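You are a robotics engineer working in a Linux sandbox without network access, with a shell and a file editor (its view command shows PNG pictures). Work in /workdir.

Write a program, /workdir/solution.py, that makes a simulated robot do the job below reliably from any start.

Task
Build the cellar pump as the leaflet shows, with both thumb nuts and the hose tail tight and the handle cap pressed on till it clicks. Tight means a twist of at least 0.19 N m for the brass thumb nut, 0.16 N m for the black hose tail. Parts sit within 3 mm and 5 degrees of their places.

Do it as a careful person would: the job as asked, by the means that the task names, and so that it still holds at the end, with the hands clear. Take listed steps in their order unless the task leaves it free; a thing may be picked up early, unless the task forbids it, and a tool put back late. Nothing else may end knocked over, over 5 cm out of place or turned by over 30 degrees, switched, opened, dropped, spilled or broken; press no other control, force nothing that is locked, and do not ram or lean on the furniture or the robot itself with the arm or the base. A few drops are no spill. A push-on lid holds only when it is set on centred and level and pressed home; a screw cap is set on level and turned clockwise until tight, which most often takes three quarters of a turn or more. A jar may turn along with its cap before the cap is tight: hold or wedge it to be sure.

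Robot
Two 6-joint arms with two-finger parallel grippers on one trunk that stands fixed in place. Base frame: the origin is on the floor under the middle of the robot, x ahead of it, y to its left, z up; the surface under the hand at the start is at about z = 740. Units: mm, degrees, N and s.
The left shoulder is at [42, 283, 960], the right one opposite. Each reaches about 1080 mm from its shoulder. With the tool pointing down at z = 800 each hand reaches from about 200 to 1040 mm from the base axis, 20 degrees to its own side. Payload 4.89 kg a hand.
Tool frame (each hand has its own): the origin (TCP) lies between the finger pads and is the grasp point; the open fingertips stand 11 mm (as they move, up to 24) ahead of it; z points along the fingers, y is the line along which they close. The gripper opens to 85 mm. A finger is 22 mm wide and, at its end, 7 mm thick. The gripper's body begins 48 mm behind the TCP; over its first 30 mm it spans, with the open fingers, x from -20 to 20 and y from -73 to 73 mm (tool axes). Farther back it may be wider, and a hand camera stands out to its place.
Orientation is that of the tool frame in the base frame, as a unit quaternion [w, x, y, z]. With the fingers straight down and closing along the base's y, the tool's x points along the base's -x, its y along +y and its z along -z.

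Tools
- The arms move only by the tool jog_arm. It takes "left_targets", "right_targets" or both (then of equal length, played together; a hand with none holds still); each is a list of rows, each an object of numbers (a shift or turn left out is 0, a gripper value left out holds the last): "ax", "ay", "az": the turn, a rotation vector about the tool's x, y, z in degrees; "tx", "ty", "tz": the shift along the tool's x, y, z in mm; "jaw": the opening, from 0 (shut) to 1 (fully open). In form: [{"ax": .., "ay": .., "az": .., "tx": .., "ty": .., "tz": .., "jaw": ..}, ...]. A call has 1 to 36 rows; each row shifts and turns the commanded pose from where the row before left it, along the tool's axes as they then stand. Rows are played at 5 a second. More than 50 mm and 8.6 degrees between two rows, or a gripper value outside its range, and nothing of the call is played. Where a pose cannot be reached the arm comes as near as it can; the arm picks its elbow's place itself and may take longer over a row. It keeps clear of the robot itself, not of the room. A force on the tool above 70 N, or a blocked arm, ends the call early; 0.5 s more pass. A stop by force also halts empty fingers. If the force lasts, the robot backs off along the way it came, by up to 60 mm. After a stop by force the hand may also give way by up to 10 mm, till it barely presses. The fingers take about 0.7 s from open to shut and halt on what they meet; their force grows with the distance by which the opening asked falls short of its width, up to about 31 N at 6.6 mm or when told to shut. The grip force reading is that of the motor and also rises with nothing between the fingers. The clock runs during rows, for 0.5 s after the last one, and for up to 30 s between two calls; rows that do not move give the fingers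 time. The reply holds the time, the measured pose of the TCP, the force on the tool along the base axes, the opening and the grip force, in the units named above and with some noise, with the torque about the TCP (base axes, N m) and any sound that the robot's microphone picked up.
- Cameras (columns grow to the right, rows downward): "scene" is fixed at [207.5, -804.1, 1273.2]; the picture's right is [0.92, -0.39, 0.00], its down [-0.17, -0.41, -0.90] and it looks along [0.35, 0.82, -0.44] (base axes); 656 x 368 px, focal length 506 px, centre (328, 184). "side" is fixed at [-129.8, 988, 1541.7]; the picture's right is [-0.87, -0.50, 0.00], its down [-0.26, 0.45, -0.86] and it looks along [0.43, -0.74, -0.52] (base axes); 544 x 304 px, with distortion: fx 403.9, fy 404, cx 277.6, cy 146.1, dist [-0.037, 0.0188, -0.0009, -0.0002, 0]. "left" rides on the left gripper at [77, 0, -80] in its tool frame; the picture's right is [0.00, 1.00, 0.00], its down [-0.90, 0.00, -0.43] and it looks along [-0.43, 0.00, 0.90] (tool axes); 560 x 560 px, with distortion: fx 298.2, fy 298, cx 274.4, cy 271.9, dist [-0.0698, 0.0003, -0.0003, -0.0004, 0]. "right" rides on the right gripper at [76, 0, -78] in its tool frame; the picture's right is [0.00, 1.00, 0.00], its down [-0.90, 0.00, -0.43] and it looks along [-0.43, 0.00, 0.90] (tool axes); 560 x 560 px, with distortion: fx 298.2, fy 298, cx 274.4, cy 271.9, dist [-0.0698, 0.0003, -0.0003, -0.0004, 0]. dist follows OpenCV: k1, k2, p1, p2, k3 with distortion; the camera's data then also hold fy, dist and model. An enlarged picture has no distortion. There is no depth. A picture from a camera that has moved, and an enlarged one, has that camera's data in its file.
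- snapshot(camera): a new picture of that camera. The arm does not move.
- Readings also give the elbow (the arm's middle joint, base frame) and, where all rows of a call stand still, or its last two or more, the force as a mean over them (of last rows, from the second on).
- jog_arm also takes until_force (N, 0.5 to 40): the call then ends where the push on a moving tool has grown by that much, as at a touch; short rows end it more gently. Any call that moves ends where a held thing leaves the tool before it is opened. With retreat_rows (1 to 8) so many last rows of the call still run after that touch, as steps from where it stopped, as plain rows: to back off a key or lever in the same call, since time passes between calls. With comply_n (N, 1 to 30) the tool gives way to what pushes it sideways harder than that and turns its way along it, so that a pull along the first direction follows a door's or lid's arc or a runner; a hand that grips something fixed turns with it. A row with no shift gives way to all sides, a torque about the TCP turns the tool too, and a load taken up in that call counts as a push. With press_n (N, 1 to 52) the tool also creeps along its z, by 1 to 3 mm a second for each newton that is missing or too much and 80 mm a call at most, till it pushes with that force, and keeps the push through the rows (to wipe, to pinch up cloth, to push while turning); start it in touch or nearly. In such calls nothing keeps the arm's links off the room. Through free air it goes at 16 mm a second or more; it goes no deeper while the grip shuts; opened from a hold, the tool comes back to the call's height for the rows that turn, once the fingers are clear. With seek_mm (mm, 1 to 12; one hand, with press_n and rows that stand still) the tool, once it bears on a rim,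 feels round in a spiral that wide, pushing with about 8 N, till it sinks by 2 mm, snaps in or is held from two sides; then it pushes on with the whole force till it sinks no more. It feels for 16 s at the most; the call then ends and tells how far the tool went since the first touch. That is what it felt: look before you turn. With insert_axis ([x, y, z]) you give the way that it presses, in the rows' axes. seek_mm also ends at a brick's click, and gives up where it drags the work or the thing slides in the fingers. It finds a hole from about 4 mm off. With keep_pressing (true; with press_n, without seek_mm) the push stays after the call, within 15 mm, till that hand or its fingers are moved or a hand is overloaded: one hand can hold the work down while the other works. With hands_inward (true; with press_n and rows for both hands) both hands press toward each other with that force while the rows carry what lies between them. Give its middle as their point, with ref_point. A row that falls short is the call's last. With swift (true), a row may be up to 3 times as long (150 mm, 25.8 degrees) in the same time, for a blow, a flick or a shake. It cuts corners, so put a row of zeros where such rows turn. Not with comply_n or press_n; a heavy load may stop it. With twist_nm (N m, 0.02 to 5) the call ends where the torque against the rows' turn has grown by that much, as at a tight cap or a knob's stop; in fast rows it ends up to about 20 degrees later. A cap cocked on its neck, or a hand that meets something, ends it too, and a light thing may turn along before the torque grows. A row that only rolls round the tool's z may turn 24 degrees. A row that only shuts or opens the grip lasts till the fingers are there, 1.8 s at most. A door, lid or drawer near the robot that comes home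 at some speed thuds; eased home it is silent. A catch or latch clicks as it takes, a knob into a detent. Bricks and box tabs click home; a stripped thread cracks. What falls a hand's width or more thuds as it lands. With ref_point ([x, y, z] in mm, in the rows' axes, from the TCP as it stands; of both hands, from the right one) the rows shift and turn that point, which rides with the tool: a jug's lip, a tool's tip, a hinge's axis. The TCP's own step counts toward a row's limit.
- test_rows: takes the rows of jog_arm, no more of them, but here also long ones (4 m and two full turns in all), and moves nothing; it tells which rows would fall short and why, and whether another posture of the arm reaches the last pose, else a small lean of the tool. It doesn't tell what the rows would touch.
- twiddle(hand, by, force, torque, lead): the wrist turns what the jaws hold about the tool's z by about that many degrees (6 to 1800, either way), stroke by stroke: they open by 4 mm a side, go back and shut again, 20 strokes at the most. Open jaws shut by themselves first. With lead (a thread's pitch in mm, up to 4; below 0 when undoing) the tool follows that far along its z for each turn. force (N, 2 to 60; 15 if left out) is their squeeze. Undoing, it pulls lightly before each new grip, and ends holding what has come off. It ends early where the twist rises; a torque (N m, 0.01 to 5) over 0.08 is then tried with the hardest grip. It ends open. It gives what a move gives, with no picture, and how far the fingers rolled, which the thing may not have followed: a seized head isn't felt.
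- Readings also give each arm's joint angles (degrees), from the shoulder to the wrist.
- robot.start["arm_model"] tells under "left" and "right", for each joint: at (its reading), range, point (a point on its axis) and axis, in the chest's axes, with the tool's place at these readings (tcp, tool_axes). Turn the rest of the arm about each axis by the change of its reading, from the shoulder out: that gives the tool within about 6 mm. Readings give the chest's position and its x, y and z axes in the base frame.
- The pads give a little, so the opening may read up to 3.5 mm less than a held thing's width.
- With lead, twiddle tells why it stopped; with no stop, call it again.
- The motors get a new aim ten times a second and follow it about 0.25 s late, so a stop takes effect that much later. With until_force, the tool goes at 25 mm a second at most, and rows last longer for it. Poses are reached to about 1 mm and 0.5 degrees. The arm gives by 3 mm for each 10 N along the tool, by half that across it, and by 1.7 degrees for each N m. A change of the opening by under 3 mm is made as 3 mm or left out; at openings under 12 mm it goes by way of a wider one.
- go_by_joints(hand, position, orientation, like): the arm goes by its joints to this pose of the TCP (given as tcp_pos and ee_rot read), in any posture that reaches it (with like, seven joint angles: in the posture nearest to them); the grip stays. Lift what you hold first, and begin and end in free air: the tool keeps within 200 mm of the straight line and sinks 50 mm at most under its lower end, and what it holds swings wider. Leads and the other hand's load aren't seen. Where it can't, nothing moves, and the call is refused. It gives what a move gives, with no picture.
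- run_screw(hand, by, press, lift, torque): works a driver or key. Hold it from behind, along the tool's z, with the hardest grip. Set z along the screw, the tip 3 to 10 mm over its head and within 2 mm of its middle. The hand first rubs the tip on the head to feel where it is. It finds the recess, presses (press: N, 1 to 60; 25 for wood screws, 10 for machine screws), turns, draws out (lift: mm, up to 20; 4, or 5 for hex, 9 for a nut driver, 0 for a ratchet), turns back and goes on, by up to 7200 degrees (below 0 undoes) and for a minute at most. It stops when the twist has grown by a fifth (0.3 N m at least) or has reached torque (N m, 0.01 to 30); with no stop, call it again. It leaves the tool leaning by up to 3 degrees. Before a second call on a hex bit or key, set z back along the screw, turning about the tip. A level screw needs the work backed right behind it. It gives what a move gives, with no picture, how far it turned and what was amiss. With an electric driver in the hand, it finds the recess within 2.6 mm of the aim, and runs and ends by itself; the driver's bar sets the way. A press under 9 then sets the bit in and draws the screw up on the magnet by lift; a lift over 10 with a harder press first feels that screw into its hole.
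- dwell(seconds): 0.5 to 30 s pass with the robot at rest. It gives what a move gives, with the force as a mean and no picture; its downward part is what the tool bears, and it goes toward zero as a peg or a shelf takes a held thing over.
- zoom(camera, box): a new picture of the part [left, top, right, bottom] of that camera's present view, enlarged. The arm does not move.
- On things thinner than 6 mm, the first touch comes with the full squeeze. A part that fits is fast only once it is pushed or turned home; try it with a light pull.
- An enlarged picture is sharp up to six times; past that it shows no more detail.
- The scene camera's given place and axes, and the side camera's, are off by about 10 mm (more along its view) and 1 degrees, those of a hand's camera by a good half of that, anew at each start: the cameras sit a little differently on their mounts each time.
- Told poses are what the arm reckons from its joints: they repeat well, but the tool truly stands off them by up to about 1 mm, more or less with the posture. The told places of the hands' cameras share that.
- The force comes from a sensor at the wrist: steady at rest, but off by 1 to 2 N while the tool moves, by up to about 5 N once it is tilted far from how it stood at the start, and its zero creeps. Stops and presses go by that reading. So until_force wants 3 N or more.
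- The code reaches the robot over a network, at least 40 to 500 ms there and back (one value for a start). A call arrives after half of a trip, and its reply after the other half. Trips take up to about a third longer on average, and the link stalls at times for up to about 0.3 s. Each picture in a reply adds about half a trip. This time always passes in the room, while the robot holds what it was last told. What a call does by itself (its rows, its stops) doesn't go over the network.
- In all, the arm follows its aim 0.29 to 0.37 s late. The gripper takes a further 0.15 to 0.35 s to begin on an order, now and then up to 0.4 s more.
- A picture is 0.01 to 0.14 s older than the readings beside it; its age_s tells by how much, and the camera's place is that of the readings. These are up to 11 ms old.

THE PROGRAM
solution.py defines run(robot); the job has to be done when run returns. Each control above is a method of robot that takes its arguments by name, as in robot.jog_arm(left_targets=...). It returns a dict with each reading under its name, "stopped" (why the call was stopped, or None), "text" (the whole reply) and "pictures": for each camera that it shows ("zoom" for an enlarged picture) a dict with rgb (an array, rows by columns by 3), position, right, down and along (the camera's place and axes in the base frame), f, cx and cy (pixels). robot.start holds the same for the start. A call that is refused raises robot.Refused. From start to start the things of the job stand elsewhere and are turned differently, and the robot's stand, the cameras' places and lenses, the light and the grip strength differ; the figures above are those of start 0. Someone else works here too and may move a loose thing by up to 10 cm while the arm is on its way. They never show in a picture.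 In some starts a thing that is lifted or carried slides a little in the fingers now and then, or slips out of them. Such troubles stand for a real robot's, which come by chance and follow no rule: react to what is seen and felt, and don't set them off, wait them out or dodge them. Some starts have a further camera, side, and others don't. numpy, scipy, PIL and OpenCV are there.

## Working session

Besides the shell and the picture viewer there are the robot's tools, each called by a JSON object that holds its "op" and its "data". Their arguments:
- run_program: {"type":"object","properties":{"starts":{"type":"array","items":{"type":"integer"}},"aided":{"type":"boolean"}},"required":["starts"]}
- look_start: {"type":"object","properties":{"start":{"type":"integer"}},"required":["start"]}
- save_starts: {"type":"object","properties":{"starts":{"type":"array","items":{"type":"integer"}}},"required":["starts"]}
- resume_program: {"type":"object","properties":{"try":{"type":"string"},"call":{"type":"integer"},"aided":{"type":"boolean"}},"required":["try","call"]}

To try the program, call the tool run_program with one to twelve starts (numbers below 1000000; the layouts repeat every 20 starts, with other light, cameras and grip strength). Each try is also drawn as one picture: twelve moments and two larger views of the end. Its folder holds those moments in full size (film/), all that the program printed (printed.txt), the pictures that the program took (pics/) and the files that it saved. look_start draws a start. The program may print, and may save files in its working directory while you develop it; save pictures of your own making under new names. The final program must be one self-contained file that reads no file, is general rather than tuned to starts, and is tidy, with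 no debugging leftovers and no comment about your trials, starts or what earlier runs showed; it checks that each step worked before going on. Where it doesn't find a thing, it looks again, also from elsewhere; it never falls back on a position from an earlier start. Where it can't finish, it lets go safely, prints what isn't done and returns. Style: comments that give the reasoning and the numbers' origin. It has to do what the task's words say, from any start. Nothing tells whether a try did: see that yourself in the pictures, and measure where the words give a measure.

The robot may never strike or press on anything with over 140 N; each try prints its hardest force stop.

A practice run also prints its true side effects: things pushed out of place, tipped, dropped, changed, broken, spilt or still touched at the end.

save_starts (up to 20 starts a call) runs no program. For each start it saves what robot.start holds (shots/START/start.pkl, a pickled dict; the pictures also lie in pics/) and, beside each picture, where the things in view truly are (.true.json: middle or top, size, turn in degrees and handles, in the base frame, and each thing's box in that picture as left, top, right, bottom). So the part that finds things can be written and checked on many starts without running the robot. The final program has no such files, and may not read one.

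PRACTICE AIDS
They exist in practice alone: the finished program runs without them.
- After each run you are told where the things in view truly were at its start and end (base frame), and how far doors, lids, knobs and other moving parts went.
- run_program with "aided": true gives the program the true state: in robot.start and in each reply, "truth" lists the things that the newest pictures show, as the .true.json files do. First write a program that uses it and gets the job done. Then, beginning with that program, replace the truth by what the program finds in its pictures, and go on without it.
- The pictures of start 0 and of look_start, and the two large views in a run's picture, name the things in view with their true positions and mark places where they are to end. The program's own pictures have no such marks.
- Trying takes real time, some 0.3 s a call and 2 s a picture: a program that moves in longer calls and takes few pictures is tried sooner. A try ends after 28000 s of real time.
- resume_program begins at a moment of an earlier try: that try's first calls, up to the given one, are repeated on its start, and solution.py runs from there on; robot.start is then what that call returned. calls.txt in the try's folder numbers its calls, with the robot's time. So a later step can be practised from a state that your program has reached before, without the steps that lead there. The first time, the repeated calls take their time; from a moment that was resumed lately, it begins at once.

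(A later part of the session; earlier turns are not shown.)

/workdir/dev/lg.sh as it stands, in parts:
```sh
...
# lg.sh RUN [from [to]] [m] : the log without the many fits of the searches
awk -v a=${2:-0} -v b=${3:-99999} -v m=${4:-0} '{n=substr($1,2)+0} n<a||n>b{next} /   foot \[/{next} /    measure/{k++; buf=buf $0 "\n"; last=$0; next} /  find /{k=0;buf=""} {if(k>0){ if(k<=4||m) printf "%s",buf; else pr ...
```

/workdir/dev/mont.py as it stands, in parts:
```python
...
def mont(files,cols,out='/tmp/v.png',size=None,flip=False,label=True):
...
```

{"op": "run_program", "data": {"starts": [100,101,102,103,104,105,106,107,108,109,110,111]}}

```text
start 100: the program ran to its end; ended at 792 s after 291 calls; force stops 0; side effects: none; picture: runs/030_start100/film.png
truly, at the start (base frame, mm): slotted strainer ring middle [471.0, 187.0, 762.0], turned -179.0 degrees; yellow pump casing middle [634.0, 310.0, 774.0], turned 156.0 degrees; white ceramic shaft middle [495.0, -145.0, 785.0], turned -90.0 degrees; red impeller middle [580.0, -155.0, 773.0], turned -90.0 degrees; blue sealing ring middle [693.0, 155.0, 765.0], turned -90.0 degrees; pump motor middle [737.0, -294.0, 796.0], turned 172.0 degrees; green valve poppet middle [399.0, -223.0, 754.0], turned 175.0 degrees; brass thumb nut middle [662.0, 6.0, 760.0], turned 21.0 degrees; brass thumb nut middle [603.0, -215.0, 760.0], turned 173.0 degrees; black hose tail middle [489.0, -302.0, 769.0], turned -154.0 degrees; yellow handle cap middle [695.0, -110.0, 774.0], turned -90.0 degrees; pump foot middle [560.0, 5.0, 791.0], turned -90.0 degrees; pump work board middle [600.0, 5.0, 759.0], turned -90.0 degrees; pump leaflet middle [872.0, 5.0, 873.0], turned -90.0 degrees
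truly, at the end (base frame, mm): slotted strainer ring middle [559.0, 5.0, 772.0], turned -150.0 degrees; yellow pump casing middle [536.0, 5.0, 804.0], turned -90.0 degrees; white ceramic shaft middle [559.0, 5.0, 799.0], turned -90.0 degrees; red impeller middle [559.0, 5.0, 807.0], turned -90.0 degrees; blue sealing ring middle [558.0, 5.0, 805.0], turned 180.0 degrees; pump motor middle [560.0, 5.0, 853.0], turned 90.0 degrees; green valve poppet middle [491.0, 5.0, 828.0], turned 175.0 degrees; brass thumb nut middle [559.0, -61.0, 822.0], turned -44.0 degrees; brass thumb nut middle [560.0, 71.0, 823.0], turned 125.0 degrees; black hose tail middle [491.0, 5.0, 842.0], turned -99.0 degrees; yellow handle cap middle [560.0, 5.0, 911.0], turned 91.0 degrees
The pump is built.

start 101: the program ran to its end; ended at 796 s after 307 calls; force stops 0; side effects: none; picture: runs/030_start101/film.png
truly, at the start (base frame, mm): slotted strainer ring middle [456.0, 123.0, 762.0], turned -9.0 degrees; yellow pump casing middle [632.0, 223.0, 774.0], turned 28.0 degrees; white ceramic shaft middle [495.0, -245.0, 785.0], turned -90.0 degrees; red impeller middle [584.0, -298.0, 773.0], turned 30.0 degrees; blue sealing ring middle [693.0, 55.0, 765.0], turned -90.0 degrees; pump motor middle [727.0, -399.0, 796.0], turned 23.0 degrees; green valve poppet middle [491.0, -439.0, 766.0], turned 11.0 degrees; brass thumb nut middle [746.0, -9.0, 760.0], turned -96.0 degrees; brass thumb nut middle [668.0, -37.0, 760.0], turned -17.0 degrees; black hose tail middle [504.0, -367.0, 769.0], turned -77.0 degrees; yellow handle cap middle [724.0, -284.0, 774.0], turned 0.0 degrees; pump foot middle [560.0, -95.0, 791.0], turned -90.0 degrees; pump work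 board middle [600.0, -95.0, 759.0], turned -90.0 degrees; pump leaflet middle [872.0, -95.0, 873.0], turned -90.0 degrees
truly, at the end (base frame, mm): slotted strainer ring middle [559.0, -94.0, 772.0], turned 20.0 degrees; yellow pump casing middle [536.0, -94.0, 804.0], turned -90.0 degrees; white ceramic shaft middle [560.0, -94.0, 799.0], turned -89.0 degrees; red impeller middle [560.0, -94.0, 807.0], turned 31.0 degrees; blue sealing ring middle [559.0, -94.0, 805.0], turned 180.0 degrees; pump motor middle [560.0, -95.0, 853.0], turned 90.0 degrees; green valve poppet middle [491.0, -94.0, 828.0], turned 10.0 degrees; brass thumb nut middle [560.0, -160.0, 823.0], turned -134.0 degrees; brass thumb nut middle [560.0, -28.0, 824.0], turned -170.0 degrees; black hose tail middle [492.0, -94.0, 842.0], turned -71.0 degrees; yellow handle cap middle [560.0, -95.0, 911.0], turned -89.0 degrees
The pump is built.

start 102: the program ran to its end; ended at 823 s after 338 calls; force stops 0; side effects: none; picture: runs/030_start102/film.png
truly, at the start (base frame, mm): slotted strainer ring middle [533.0, 219.0, 762.0], turned -26.0 degrees; yellow pump casing middle [567.0, 365.0, 774.0], turned 147.0 degrees; white ceramic shaft middle [495.0, -95.0, 785.0], turned -90.0 degrees; red impeller middle [580.0, -105.0, 773.0], turned -90.0 degrees; blue sealing ring middle [693.0, 205.0, 765.0], turned -90.0 degrees; pump motor middle [687.0, -274.0, 796.0], turned -44.0 degrees; green valve poppet middle [442.0, -229.0, 766.0], turned -31.0 degrees; brass thumb nut middle [720.0, 126.0, 760.0], turned 17.0 degrees; brass thumb nut middle [675.0, 67.0, 760.0], turned 12.0 degrees; black hose tail middle [539.0, -289.0, 767.0], turned -135.0 degrees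; yellow handle cap middle [707.0, -13.0, 774.0], turned 63.0 degrees; pump foot middle [560.0, 55.0, 791.0], turned -90.0 degrees; pump work board middle [600.0, 55.0, 759.0], turned -90.0 degrees; pump leaflet middle [872.0, 55.0, 873.0], turned -90.0 degrees
truly, at the end (base frame, mm): slotted strainer ring middle [559.0, 55.0, 772.0], turned -57.0 degrees; yellow pump casing middle [536.0, 56.0, 804.0], turned -91.0 degrees; white ceramic shaft middle [559.0, 55.0, 799.0], turned -91.0 degrees; red impeller middle [559.0, 55.0, 807.0], turned -90.0 degrees; blue sealing ring middle [560.0, 55.0, 805.0], turned 179.0 degrees; pump motor middle [560.0, 55.0, 853.0], turned -91.0 degrees; green valve poppet middle [491.0, 56.0, 828.0], turned -31.0 degrees; brass thumb nut middle [560.0, 121.0, 823.0], turned 16.0 degrees; brass thumb nut middle [559.0, -11.0, 822.0], turned -47.0 degrees; black hose tail middle [492.0, 56.0, 842.0], turned -80.0 degrees; yellow handle cap middle [560.0, 55.0, 911.0], turned 89.0 degrees
The pump is built.

start 103: the program ran to its end; ended at 751 s after 324 calls; force stops 0; side effects: none; picture: runs/030_start103/film.png
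truly, at the start (base frame, mm): slotted strainer ring middle [558.0, 188.0, 762.0], turned 51.0 degrees; yellow pump casing middle [729.0, 336.0, 774.0], turned 1.0 degrees; white ceramic shaft middle [595.0, -145.0, 785.0], turned -90.0 degrees; red impeller middle [806.0, -199.0, 773.0], turned 83.0 degrees; blue sealing ring middle [793.0, 155.0, 765.0], turned -90.0 degrees; pump motor middle [739.0, -364.0, 794.0], turned -74.0 degrees; green valve poppet middle [553.0, -254.0, 766.0], turned -70.0 degrees; brass thumb nut middle [691.0, 228.0, 760.0], turned 89.0 degrees; brass thumb nut middle [732.0, 138.0, 760.0], turned 172.0 degrees; black hose tail middle [496.0, -133.0, 757.0], turned 154.0 degrees; yellow handle cap middle [795.0, -110.0, 774.0], turned -90.0 degrees; pump foot middle [660.0, 5.0, 791.0], turned -90.0 degrees; pump work board middle [700.0, 5.0, 759.0], turned -90.0 degrees
truly, at the end (base frame, mm): slotted strainer ring middle [660.0, 6.0, 772.0], turned 21.0 degrees; yellow pump casing middle [636.0, 6.0, 804.0], turned -91.0 degrees; white ceramic shaft middle [659.0, 5.0, 799.0], turned -91.0 degrees; red impeller middle [659.0, 5.0, 807.0], turned 78.0 degrees; blue sealing ring middle [659.0, 5.0, 805.0], turned -1.0 degrees; pump motor middle [660.0, 6.0, 853.0], turned -91.0 degrees; green valve poppet middle [592.0, 7.0, 828.0], turned -70.0 degrees; brass thumb nut middle [660.0, 71.0, 823.0], turned -166.0 degrees; brass thumb nut middle [659.0, -61.0, 823.0], turned 171.0 degrees; black hose tail middle [592.0, 6.0, 842.0], turned -98.0 degrees; yellow handle cap middle [660.0, 5.0, 911.0], turned 90.0 degrees
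With the thumb nut: the thumb nut has moved.
The pump is built.

start 104: the program ran to its end; ended at 898 s after 338 calls; force stops 0; side effects: none; picture: runs/030_start104/film.png
truly, at the start (base frame, mm): slotted strainer ring middle [548.0, 177.0, 762.0], turned -96.0 degrees; yellow pump casing middle [754.0, 272.0, 774.0], turned -178.0 degrees; white ceramic shaft middle [595.0, -145.0, 785.0], turned -90.0 degrees; red impeller middle [674.0, -124.0, 773.0], turned 159.0 degrees; blue sealing ring middle [793.0, 155.0, 765.0], turned -90.0 degrees; pump motor middle [830.0, -314.0, 796.0], turned -111.0 degrees; green valve poppet middle [549.0, -205.0, 766.0], turned -156.0 degrees; brass thumb nut middle [831.0, 58.0, 760.0], turned -155.0 degrees; brass thumb nut middle [800.0, -27.0, 760.0], turned -90.0 degrees; black hose tail middle [638.0, -232.0, 769.0], turned -172.0 degrees; yellow handle cap middle [831.0, -141.0, 774.0], turned 95.0 degrees; pump foot middle [660.0, 5.0, 791.0], turned -90.0 degrees; pump work board middle [700.0, 5.0, 759.0], turned -90.0 degrees
truly, at the end (base frame, mm): slotted strainer ring middle [660.0, 5.0, 772.0], turned -66.0 degrees; yellow pump casing middle [636.0, 6.0, 804.0], turned -91.0 degrees; white ceramic shaft middle [659.0, 5.0, 799.0], turned -91.0 degrees; red impeller middle [660.0, 6.0, 807.0], turned 158.0 degrees; blue sealing ring middle [659.0, 5.0, 805.0], turned -100.0 degrees; pump motor middle [660.0, 5.0, 853.0], turned -91.0 degrees; green valve poppet middle [591.0, 7.0, 828.0], turned -156.0 degrees; brass thumb nut middle [659.0, -60.0, 823.0], turned 173.0 degrees; brass thumb nut middle [660.0, 72.0, 824.0], turned 106.0 degrees; black hose tail middle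 [591.0, 6.0, 842.0], turned -98.0 degrees; yellow handle cap middle [660.0, 5.0, 911.0], turned 90.0 degrees
With the sealing ring: the sealing ring is not seen in the fingers.
The pump is built.

start 105: the program ran to its end; ended at 984 s after 459 calls; force stops 0; side effects: none; picture: runs/030_start105/film.png
truly, at the start (base frame, mm): slotted strainer ring middle [476.0, 212.0, 758.0], turned -47.0 degrees; yellow pump casing middle [627.0, 383.0, 774.0], turned -168.0 degrees; white ceramic shaft middle [545.0, -95.0, 785.0], turned -90.0 degrees; red impeller middle [771.0, 93.0, 773.0], turned 72.0 degrees; blue sealing ring middle [743.0, 205.0, 765.0], turned -90.0 degrees; pump motor middle [642.0, -319.0, 791.0], turned -174.0 degrees; green valve poppet middle [572.0, -130.0, 766.0], turned -169.0 degrees; brass thumb nut middle [741.0, 266.0, 760.0], turned -55.0 degrees; brass thumb nut middle [651.0, 165.0, 760.0], turned -10.0 degrees; black hose tail middle [490.0, -269.0, 763.0], turned -108.0 degrees; yellow handle cap middle [710.0, -168.0, 774.0], turned -17.0 degrees; pump foot middle [610.0, 55.0, 791.0], turned -90.0 degrees; pump work board middle [650.0, 55.0, 759.0], turned -90.0 degrees
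truly, at the end (base frame, mm): slotted strainer ring middle [609.0, 56.0, 772.0], turned 14.0 degrees; yellow pump casing middle [586.0, 56.0, 804.0], turned -90.0 degrees; white ceramic shaft middle [609.0, 56.0, 799.0], turned -83.0 degrees; red impeller middle [610.0, 56.0, 807.0], turned 74.0 degrees; blue sealing ring middle [609.0, 56.0, 805.0], turned -178.0 degrees; pump motor middle [610.0, 56.0, 853.0], turned 90.0 degrees; green valve poppet middle [541.0, 56.0, 828.0], turned -140.0 degrees; brass thumb nut middle [609.0, -10.0, 823.0], turned -109.0 degrees; brass thumb nut middle [610.0, 122.0, 823.0], turned 93.0 degrees; black hose tail middle [541.0, 56.0, 842.0], turned -66.0 degrees; yellow handle cap middle [610.0, 56.0, 911.0], turned -91.0 degrees
With the sealing ring: the sealing ring is not seen in the fingers.
With the sealing ring: the sealing ring is not seen in the fingers.
With the hose tail: the other hand does not see the hose tail.
The pump is built.

start 106: the program ran to its end; ended at 745 s after 320 calls; force stops 0; side effects: none; picture: runs/030_start106/film.png
truly, at the start (base frame, mm): slotted strainer ring middle [605.0, 161.0, 762.0], turned -118.0 degrees; yellow pump casing middle [781.0, 284.0, 774.0], turned -30.0 degrees; white ceramic shaft middle [645.0, -195.0, 785.0], turned -90.0 degrees; red impeller middle [843.0, -199.0, 773.0], turned -167.0 degrees; blue sealing ring middle [843.0, 105.0, 765.0], turned -90.0 degrees; pump motor middle [837.0, -367.0, 796.0], turned 31.0 degrees; green valve poppet middle [573.0, -243.0, 754.0], turned -177.0 degrees; brass thumb nut middle [865.0, 11.0, 760.0], turned -80.0 degrees; brass thumb nut middle [849.0, -261.0, 760.0], turned -3.0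 degrees; black hose tail middle [622.0, -316.0, 769.0], turned 97.0 degrees; yellow handle cap middle [821.0, -113.0, 774.0], turned 117.0 degrees; pump foot middle [710.0, -45.0, 791.0], turned -90.0 degrees; pump work board middle [750.0, -45.0, 759.0], turned -90.0 degrees
truly, at the end (base frame, mm): slotted strainer ring middle [709.0, -45.0, 772.0], turned -149.0 degrees; yellow pump casing middle [686.0, -45.0, 804.0], turned -90.0 degrees; white ceramic shaft middle [709.0, -45.0, 799.0], turned -90.0 degrees; red impeller middle [709.0, -45.0, 807.0], turned -167.0 degrees; blue sealing ring middle [709.0, -44.0, 805.0], turned 0.0 degrees; pump motor middle [710.0, -45.0, 853.0], turned 90.0 degrees; green valve poppet middle [641.0, -44.0, 828.0], turned -177.0 degrees; brass thumb nut middle [709.0, 21.0, 823.0], turned -9.0 degrees; brass thumb nut middle [709.0, -111.0, 822.0], turned -131.0 degrees; black hose tail middle [641.0, -45.0, 842.0], turned -96.0 degrees; yellow handle cap middle [710.0, -46.0, 911.0], turned -91.0 degrees
The pump is built.

start 107: the program ran to its end; ended at 800 s after 335 calls; force stops 0; side effects: none; picture: runs/030_start107/film.png
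truly, at the start (base frame, mm): slotted strainer ring middle [524.0, 229.0, 762.0], turned 115.0 degrees; yellow pump casing middle [627.0, 391.0, 774.0], turned -73.0 degrees; white ceramic shaft middle [545.0, -95.0, 785.0], turned -90.0 degrees; red impeller middle [637.0, -126.0, 773.0], turned 76.0 degrees; blue sealing ring middle [743.0, 205.0, 765.0], turned -90.0 degrees; pump motor middle [725.0, -195.0, 796.0], turned -90.0 degrees; green valve poppet middle [570.0, -156.0, 766.0], turned 38.0 degrees; brass thumb nut middle [694.0, 52.0, 760.0], turned -109.0 degrees; brass thumb nut middle [762.0, 114.0, 760.0], turned 118.0 degrees; black hose tail middle [528.0, -221.0, 769.0], turned -46.0 degrees; yellow handle cap middle [770.0, 1.0, 774.0], turned -16.0 degrees; pump foot middle [610.0, 55.0, 791.0], turned -90.0 degrees; pump work board middle [650.0, 55.0, 759.0], turned -90.0 degrees
truly, at the end (base frame, mm): slotted strainer ring middle [609.0, 55.0, 772.0], turned 145.0 degrees; yellow pump casing middle [586.0, 55.0, 804.0], turned -90.0 degrees; white ceramic shaft middle [609.0, 55.0, 799.0], turned -72.0 degrees; red impeller middle [609.0, 55.0, 807.0], turned 74.0 degrees; blue sealing ring middle [609.0, 55.0, 805.0], turned 180.0 degrees; pump motor middle [609.0, 54.0, 853.0], turned -90.0 degrees; green valve poppet middle [541.0, 56.0, 828.0], turned 38.0 degrees; brass thumb nut middle [609.0, -11.0, 823.0], turned -79.0 degrees; brass thumb nut middle [610.0, 121.0, 823.0], turned -121.0 degrees; black hose tail middle [541.0, 55.0, 842.0], turned -71.0 degrees; yellow handle cap middle [609.0, 54.0, 911.0], turned 89.0 degrees
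The pump is built.

start 108: the program ran to its end; ended at 787 s after 307 calls; force stops 0; side effects: none; picture: runs/030_start108/film.png
truly, at the start (base frame, mm): slotted strainer ring middle [472.0, 105.0, 762.0], turned 179.0 degrees; yellow pump casing middle [658.0, 203.0, 774.0], turned -15.0 degrees; white ceramic shaft middle [495.0, -245.0, 785.0], turned -90.0 degrees; red impeller middle [563.0, -280.0, 773.0], turned 41.0 degrees; blue sealing ring middle [693.0, 55.0, 765.0], turned -90.0 degrees; pump motor middle [687.0, -433.0, 796.0], turned -112.0 degrees; green valve poppet middle [457.0, -317.0, 766.0], turned -15.0 degrees; brass thumb nut middle [697.0, -116.0, 760.0], turned -170.0 degrees; brass thumb nut middle [648.0, -110.0, 760.0], turned -73.0 degrees; black hose tail middle [518.0, -410.0, 769.0], turned 23.0 degrees; yellow handle cap middle [667.0, -204.0, 774.0], turned -130.0 degrees; pump foot middle [560.0, -95.0, 791.0], turned -90.0 degrees; pump work board middle [600.0, -95.0, 759.0], turned -90.0 degrees
truly, at the end (base frame, mm): slotted strainer ring middle [559.0, -95.0, 772.0], turned 148.0 degrees; yellow pump casing middle [536.0, -95.0, 804.0], turned -90.0 degrees; white ceramic shaft middle [559.0, -95.0, 799.0], turned -91.0 degrees; red impeller middle [559.0, -95.0, 807.0], turned 40.0 degrees; blue sealing ring middle [558.0, -95.0, 805.0], turned 0.0 degrees; pump motor middle [560.0, -96.0, 853.0], turned -91.0 degrees; green valve poppet middle [491.0, -95.0, 828.0], turned -15.0 degrees; brass thumb nut middle [560.0, -29.0, 824.0], turned 93.0 degrees; brass thumb nut middle [559.0, -161.0, 822.0], turned -95.0 degrees; black hose tail middle [491.0, -95.0, 842.0], turned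 -70.0 degrees; yellow handle cap middle [560.0, -96.0, 911.0], turned -91.0 degrees
The pump is built.

start 109: the program ran to its end; ended at 895 s after 387 calls; force stops 0; side effects: none; picture: runs/030_start109/film.png
truly, at the start (base frame, mm): slotted strainer ring middle [473.0, 264.0, 762.0], turned -128.0 degrees; yellow pump casing middle [667.0, 310.0, 774.0], turned -76.0 degrees; white ceramic shaft middle [495.0, -145.0, 785.0], turned -90.0 degrees; red impeller middle [570.0, -126.0, 773.0], turned 77.0 degrees; blue sealing ring middle [693.0, 155.0, 765.0], turned -90.0 degrees; pump motor middle [682.0, -306.0, 796.0], turned 88.0 degrees; green valve poppet middle [463.0, -249.0, 766.0], turned -80.0 degrees; brass thumb nut middle [641.0, 46.0, 760.0], turned 21.0 degrees; brass thumb nut middle [620.0, 116.0, 760.0], turned -163.0 degrees; black hose tail middle [400.0, -142.0, 757.0], turned 115.0 degrees; yellow handle cap middle [704.0, -78.0, 774.0], turned 135.0 degrees; pump leaflet middle [872.0, 5.0, 873.0], turned -90.0 degrees; pump foot middle [560.0, 5.0, 791.0], turned -90.0 degrees; pump work board middle [600.0, 5.0, 759.0], turned -90.0 degrees
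truly, at the end (base frame, mm): slotted strainer ring middle [559.0, 5.0, 772.0], turned -98.0 degrees; yellow pump casing middle [536.0, 5.0, 804.0], turned -90.0 degrees; white ceramic shaft middle [559.0, 5.0, 799.0], turned -90.0 degrees; red impeller middle [559.0, 5.0, 807.0], turned 75.0 degrees; blue sealing ring middle [559.0, 5.0, 805.0], turned 180.0 degrees; pump motor middle [560.0, 5.0, 853.0], turned 90.0 degrees; green valve poppet middle [492.0, 5.0, 828.0], turned -79.0 degrees; brass thumb nut middle [559.0, 71.0, 823.0], turned 93.0 degrees; brass thumb nut middle [559.0, -61.0, 823.0], turned 176.0 degrees; black hose tail middle [491.0, 5.0, 842.0], turned -108.0 degrees; yellow handle cap middle [560.0, 5.0, 911.0], turned -91.0 degrees
With the thumb nut: the thumb nut has moved.
The pump is built.

start 110: the program ran to its end; ended at 884 s after 382 calls; force stops 0; side effects: none; picture: runs/030_start110/film.png
truly, at the start (base frame, mm): slotted strainer ring middle [486.0, 163.0, 761.0], turned 13.0 degrees; yellow pump casing middle [649.0, 297.0, 774.0], turned 55.0 degrees; white ceramic shaft middle [545.0, -145.0, 785.0], turned -90.0 degrees; red impeller middle [615.0, -168.0, 773.0], turned -166.0 degrees; blue sealing ring middle [743.0, 155.0, 765.0], turned -90.0 degrees; pump motor middle [722.0, -314.0, 796.0], turned -105.0 degrees; green valve poppet middle [567.0, -365.0, 750.0], turned -5.0 degrees; brass thumb nut middle [720.0, 93.0, 760.0], turned -74.0 degrees; brass thumb nut middle [786.0, 64.0, 760.0], turned -115.0 degrees; black hose tail middle [481.0, -153.0, 762.0], turned 149.0 degrees; yellow handle cap middle [717.0, -68.0, 774.0], turned 87.0 degrees; pump foot middle [610.0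, 5.0, 791.0], turned -90.0 degrees; pump work board middle [650.0, 5.0, 759.0], turned -90.0 degrees
truly, at the end (base frame, mm): slotted strainer ring middle [609.0, 5.0, 772.0], turned 71.0 degrees; yellow pump casing middle [586.0, 6.0, 804.0], turned -90.0 degrees; white ceramic shaft middle [609.0, 6.0, 799.0], turned -90.0 degrees; red impeller middle [609.0, 6.0, 807.0], turned -168.0 degrees; blue sealing ring middle [609.0, 6.0, 805.0], turned 179.0 degrees; pump motor middle [610.0, 5.0, 853.0], turned -90.0 degrees; green valve poppet middle [541.0, 6.0, 828.0], turned 169.0 degrees; brass thumb nut middle [610.0, 71.0, 823.0], turned 41.0 degrees; brass thumb nut middle [609.0, -61.0, 823.0], turned -107.0 degrees; black hose tail middle [541.0, 6.0, 842.0], turned -105.0 degrees; yellow handle cap middle [610.0, 5.0, 911.0], turned 90.0 degrees
With the impeller: an arm was stopped: stopped in row 11 (right hand): the held thing left the tool; the commanded pose is now the measured one.
With the valve poppet: the valve poppet cannot be handed over.
The pump is built.

start 111: the program ran to its end; ended at 970 s after 437 calls; force stops 0; side effects: none; picture: runs/030_start111/film.png
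truly, at the start (base frame, mm): slotted strainer ring middle [432.0, 133.0, 759.0], turned 139.0 degrees; yellow pump casing middle [595.0, 295.0, 774.0], turned -74.0 degrees; white ceramic shaft middle [495.0, -195.0, 785.0], turned -90.0 degrees; red impeller middle [581.0, -267.0, 773.0], turned -50.0 degrees; blue sealing ring middle [693.0, 105.0, 765.0], turned -90.0 degrees; pump motor middle [685.0, -317.0, 796.0], turned -88.0 degrees; green valve poppet middle [486.0, -235.0, 766.0], turned 83.0 degrees; brass thumb nut middle [582.0, 83.0, 760.0], turned 162.0 degrees; brass thumb nut middle [691.0, -8.0, 760.0], turned 119.0 degrees; black hose tail middle [488.0, -464.0, 757.0], turned -128.0 degrees; yellow handle cap middle [667.0, -136.0, 774.0], turned 88.0 degrees; pump foot middle [560.0, -45.0, 791.0], turned -90.0 degrees; pump work board middle [600.0, -45.0, 759.0], turned -90.0 degrees; pump leaflet middle [872.0, -45.0, 873.0], turned -90.0 degrees
truly, at the end (base frame, mm): slotted strainer ring middle [560.0, -45.0, 772.0], turned 171.0 degrees; yellow pump casing middle [536.0, -44.0, 804.0], turned -91.0 degrees; white ceramic shaft middle [559.0, -45.0, 799.0], turned -73.0 degrees; red impeller middle [559.0, -46.0, 807.0], turned -50.0 degrees; blue sealing ring middle [560.0, -44.0, 805.0], turned 180.0 degrees; pump motor middle [560.0, -45.0, 853.0], turned -91.0 degrees; green valve poppet middle [493.0, -44.0, 828.0], turned 7.0 degrees; brass thumb nut middle [559.0, -111.0, 823.0], turned 128.0 degrees; brass thumb nut middle [560.0, 21.0, 823.0], turned -117.0 degrees; black hose tail middle [492.0, -44.0, 842.0], turned 74.0 degrees; yellow handle cap middle [560.0, -45.0, 911.0], turned 89.0 degrees
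Not done: thumb nut (on, but not felt to be tight).
```

View /workdir/runs/030_start111/film.png

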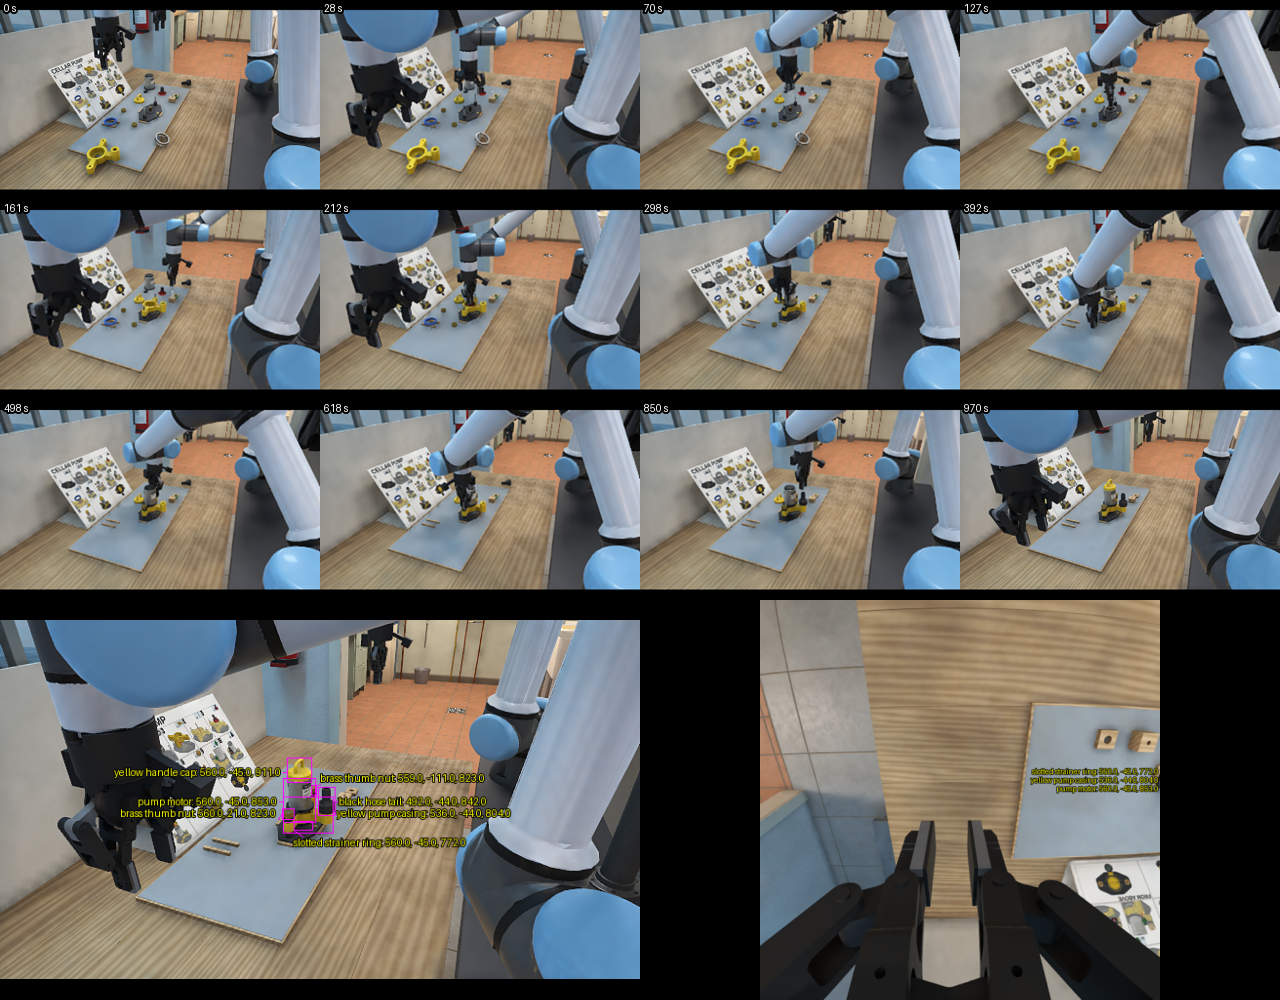

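```bash
cd /workdir; ls runs/030_start105 runs/030_start105/film; ls runs/030_start105/pics | wc -l; ls runs/030_start105/pics | head -130 | grep png | tr '\n' ' '; head -3 runs/030_start105/calls.txt
```

```text
runs/030_start105:
calls.txt
film
film.png
pics
printed.txt
solution.py

runs/030_start105/film:
00_0s.png
01_40s.png
02_66s.png
03_138s.png
04_177s.png
05_245s.png
06_307s.png
07_424s.png
08_525s.png
09_738s.png
10_868s.png
11_984s.png
234
000_left.png 000_right.png 000_scene.png 000_side.png 002_zoom.png 003_zoom.png 004_zoom.png 005_zoom.png 009_zoom.png 011_zoom.png 014_zoom.png 016_zoom.png 019_zoom.png 021_zoom.png 031_zoom.png 033_zoom.png 035_zoom.png 038_zoom.png 040_zoom.png 043_zoom.png 051_zoom.png 052_zoom.png 053_zoom.png 054_zoom.png 058_zoom.png 061_zoom.png 065_zoom.png 070_zoom.png 072_zoom.png 075_zoom.png 079_zoom.png 086_zoom.png 090_zoom.png 092_zoom.png 097_zoom.png 098_zoom.png 105_zoom.png 106_zoom.png 110_zoom.png 112_zoom.png 116_zoom.png 124_zoom.png 126_zoom.png 128_zoom.png 132_zoom.png 136_zoom.png 139_zoom.png 140_zoom.png 147_zoom.png 148_zoom.png 149_zoom.png 150_zoom.png 154_zoom.png 155_zoom.png 157_zoom.png 158_zoom.png 170_zoom.png 173_zoom.png 174_zoom.png 186_zoom.png 188_zoom.png 189_zoom.png 205_zoom.png 207_zoom.png 208_zoom.png 1 1.9 s jog_arm
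2 2.0 s zoom
3 2.2 s zoom
```

```bash
cd /workdir/dev; cat > view.py <<'E'
"""view.py RUN first last [cols] : montage of the pictures that a run took"""
import sys,glob,cv2,numpy as np,os
from mont import mont
ims=[]
for f in sorted(glob.glob(f'/workdir/runs/{sys.argv[1]}/pics/*_zoom.png')):
    n=int(os.path.basename(f)[:3])
    if int(sys.argv[2])<=n<=int(sys.argv[3]):
        a=(255*(cv2.imread(f)/255.)**0.75).astype(np.uint8); cv2.putText(a,str(n),(8,50),0,1.8,(0,0,255),4); ims.append(a)
mont(ims,int(sys.argv[4]) if len(sys.argv)>4 else 6,size=230)
E
cat mont.py; python3 view.py 030_start105 120 260 6; sed -n '120,142p' ../runs/030_start105/calls.txt | tr '\n' ';'
```

```text
import sys,cv2,numpy as np
def mont(files,cols,out='/tmp/v.png',size=None,flip=False,label=True):
    ims=[]
    for f in files:
        a=cv2.imread(f) if isinstance(f,str) else f
        if flip: a=a[::-1,::-1].copy()
        if size: a=cv2.resize(a,(size,int(size*a.shape[0]/a.shape[1])),interpolation=cv2.INTER_AREA if size<a.shape[1] else cv2.INTER_CUBIC)
        if label and isinstance(f,str): cv2.putText(a,'/'.join(f.split('/')[-1:])[:-4],(3,14),0,0.5,(0,255,255),1)
        ims.append(a)
    h=max(a.shape[0] for a in ims); w=max(a.shape[1] for a in ims)
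    rows=(len(ims)+cols-1)//cols
    M=np.zeros((rows*h,cols*w,3),np.uint8)
    for i,a in enumerate(ims): M[i//cols*h:i//cols*h+a.shape[0],i%cols*w:i%cols*w+a.shape[1]]=a
    cv2.imwrite(out,M)
if __name__=='__main__':
    out,cols,size,flip=sys.argv[1],int(sys.argv[2]),int(sys.argv[3]),int(sys.argv[4])
    mont(sys.argv[5:],cols,out,size or None,flip)
120 251.3 s jog_arm;121 251.3 s zoom;122 251.6 s zoom;123 251.8 s zoom;124 252.0 s zoom;125 256.1 s jog_arm;126 258.4 s jog_arm;127 258.5 s zoom;128 261.3 s zoom;129 264.1 s jog_arm;130 264.1 s zoom;131 264.5 s zoom;132 267.4 s jog_arm;133 269.9 s jog_arm;134 271.0 s jog_arm;135 275.1 s jog_arm;136 276.6 s jog_arm;137 279.1 s jog_arm;138 280.2 s jog_arm;139 284.0 s jog_arm;140 285.5 s jog_arm;141 287.2 s jog_arm;142 287.2 s zoom;
```

View /tmp/v.png

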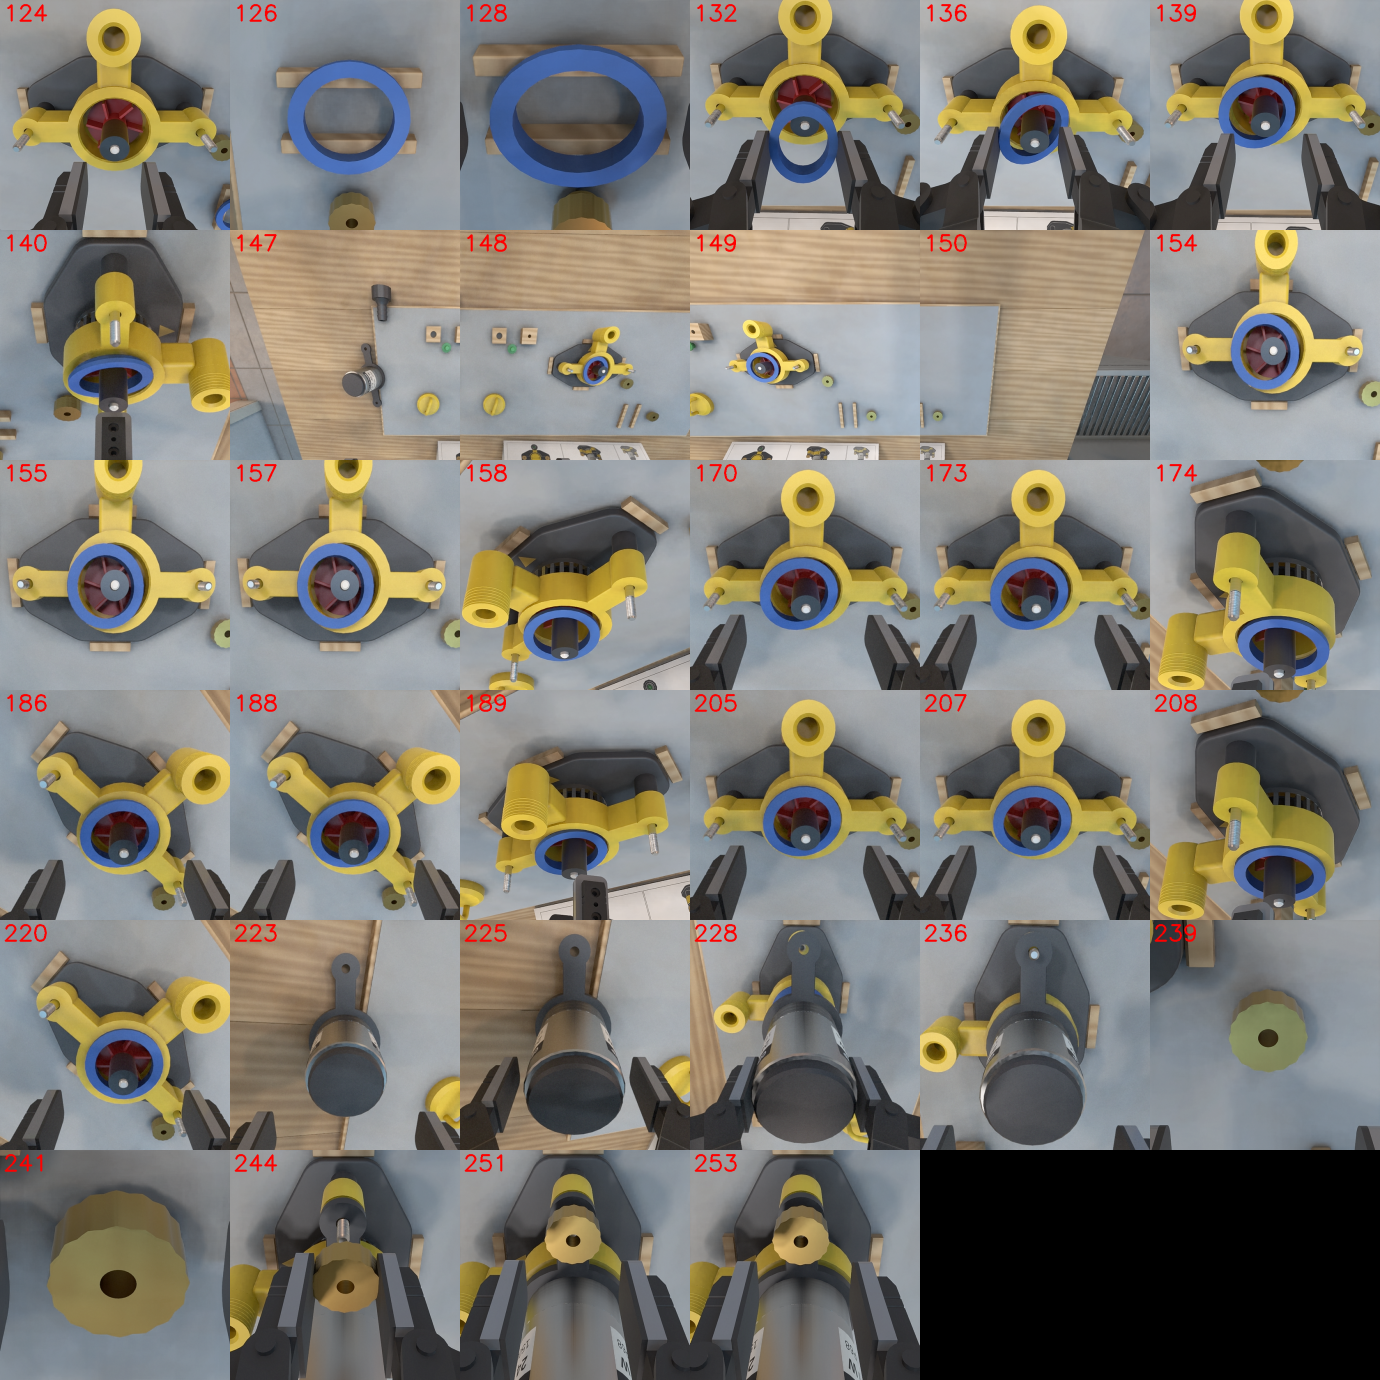

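```bash
cd /workdir/dev; python3 view.py 030_start104 118 175 6
```

```text
(no output)
```

View /tmp/v.png

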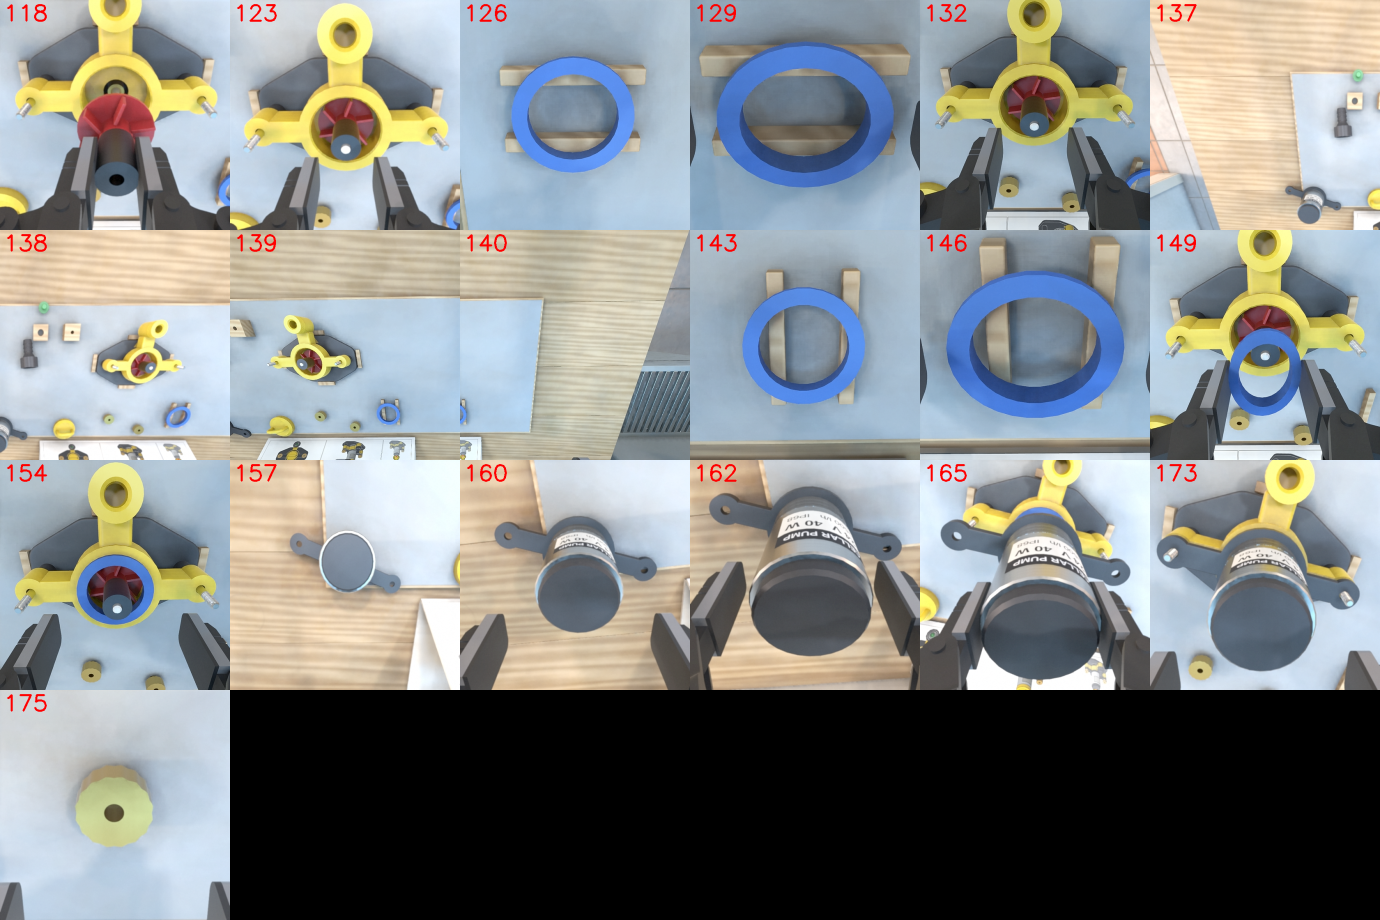

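```bash
cd /workdir; cat dev/old/y_drop.py; for d in runs/022*; do echo == $d; grep -E "DROP|dropped|RESULT|TRUTH|PRINT" $d/log.txt | grep -i -B1 -A1 "seal" | sed 's/np.float64//g; s/  */ /g' | cut -c1-190 | head -12; done
```

```text
# DEV: every piece is let fall once on its way; no screwing
class Job(Job):
    def __init__(s, robot):
        super().__init__(robot); s.armed = None; s.dropped = set(); s.broken = False
        s.rng = np.random.default_rng(int(abs(robot.start['left_tcp_pos'][0]) * 1000 + int(robot.start['pictures']['left']['rgb'].sum()) % 1000))
    def screw_on(s, piece, tight): pass
    def move(s, hand, goal, gap=None):
        piece = s.held(hand)
        if piece is None or piece in s.dropped:
            return super().move(hand, goal, gap)
        s.dropped.add(piece)
        stops = s.way(hand, goal)
        poses = hand.glide(stops, 0.6); k = min(int(s.rng.integers(2, 9)), len(poses) - 1)
        rows = hand.rows_through(poses[:k + 3]); rows[k] = {**rows[k], **opening(hand.gap + 14 + piece.size - piece.width)}
        hand.jog(rows + [STILL] * 2, swift=True); log('DROP', piece.name, 'row', k, 'of', len(poses), place(inv(s.foot) @ piece.pose, piece.part.middle))
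        hand.jaws(SEAL_SQUEEZE if piece.part is SEAL else 0)
        raise Trouble('DROPPED')
    def put_on(s, piece, careful):
        if not s.broken: return super().put_on(piece, careful)
        if piece not in s.dropped: s.travel(piece.hand, shift(z=piece.entry + HOVER) @ s.mounting_pose(piece.hand, piece, piece.grasp)[1]) if s.along(piece) else None
        if not s.along(piece): s.hand_over(piece)
        s.put_down(piece)
    def build(s):
        s.find_foot()
        for hand in s.hands: s.calibrate(hand)
        for piece in s.pieces:
            try: s.step(piece)
            except Trouble as e:
                print('FAILED', piece.name, e); s.broken |= piece in s.pieces[:6]
                if piece.hand: piece.hand.jaws(85); piece.lose()
            checkpoint(s, s.pieces.index(piece))
ATTEMPTS = 5
== runs/022_start6
#151 350s PRINT With the impeller: DROPPED.
#176 408s DROP sealing ring row 2 of 19 [-150.85 132.52 127.69]
#177 410s PRINT With the sealing ring: DROPPED.
#204 472s DROP motor row 8 of 18 [118.99 46.46 168.74]
== runs/022_start7
#164 392s PRINT With the impeller: DROPPED.
#192 462s DROP sealing ring row 3 of 19 [-145.6 128.4 126.97]
#193 463s PRINT With the sealing ring: DROPPED.
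#223 530s DROP motor row 3 of 17 [240.68 111.3 167.72]
== runs/022_start8
#151 334s PRINT With the impeller: DROPPED.
#176 388s DROP sealing ring row 5 of 19 [-118.36 105.17 128.29]
#177 390s PRINT With the sealing ring: DROPPED.
#194 422s PRINT With the sealing ring: no grip on the sealing ring was found.
#211 456s PRINT With the sealing ring: no grip on the sealing ring was found.
#228 489s PRINT With the sealing ring: no grip on the sealing ring was found.
#245 524s PRINT With the sealing ring: no grip on the sealing ring was found.
#246 528s PRINT FAILED sealing ring the sealing ring failed 5 times
#253 544s DROP motor row 5 of 18 [257.82 97.58 168.51]
== runs/022_start9
#191 420s PRINT With the impeller: DROPPED.
#230 506s DROP sealing ring row 3 of 19 [-145.39 129.07 128.47]
#231 507s PRINT With the sealing ring: DROPPED.
#245 539s PRINT With the sealing ring: the sealing ring is not seen in the fingers.
#317 695s DROP motor row 8 of 18 [115.21 44.9 169.33]
```

```bash
cd /workdir; ls; wc -l solution.py; cmp solution.py dev/old/solution_final_a.py && echo same; ls dev dev/old; ls runs | tail -30
```

```text
dev
pics
runs
shots
solution.py
start0
2002 solution.py
same
dev:
build.py
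cal5.pkl
cal6.pkl
cal7.pkl
devlib.py
dims.py
dims2.py
harness.py
head.py
lg.sh
lib0.py
mock.py
mont.py
old
p1_geom.py
p2_parts.py
p3_vision.py
p4_hand.py
p5_bench.py
p6_find.py
p7_screw.py
p8_job.py
sub.py
t_detect.py
t_find.py
t_grip.py
t_lost.py
t_nut.py
t_refind.py
tq.sh
view.py
x
x_arm.py

dev/old:
head.py
p1_geom.py
p3_vision.py
p6_job_v1.py
solution_final_a.py
solution_run023.py
v2
v3
v4
v5
v6
v7
y_drop.py
y_nuts.py
y_nutx.py
y_seal_cycles.py
027_start43
027_start45
027_start49
027_start51
027_start53
028_start44
028_start46
028_start47
028_start48
028_start50
028_start52
028_start56
028_start59
028_start70
028_start76
028_start77
028_start79
029_start50
030_start100
030_start101
030_start102
030_start103
030_start104
030_start105
030_start106
030_start107
030_start108
030_start109
030_start110
030_start111
```

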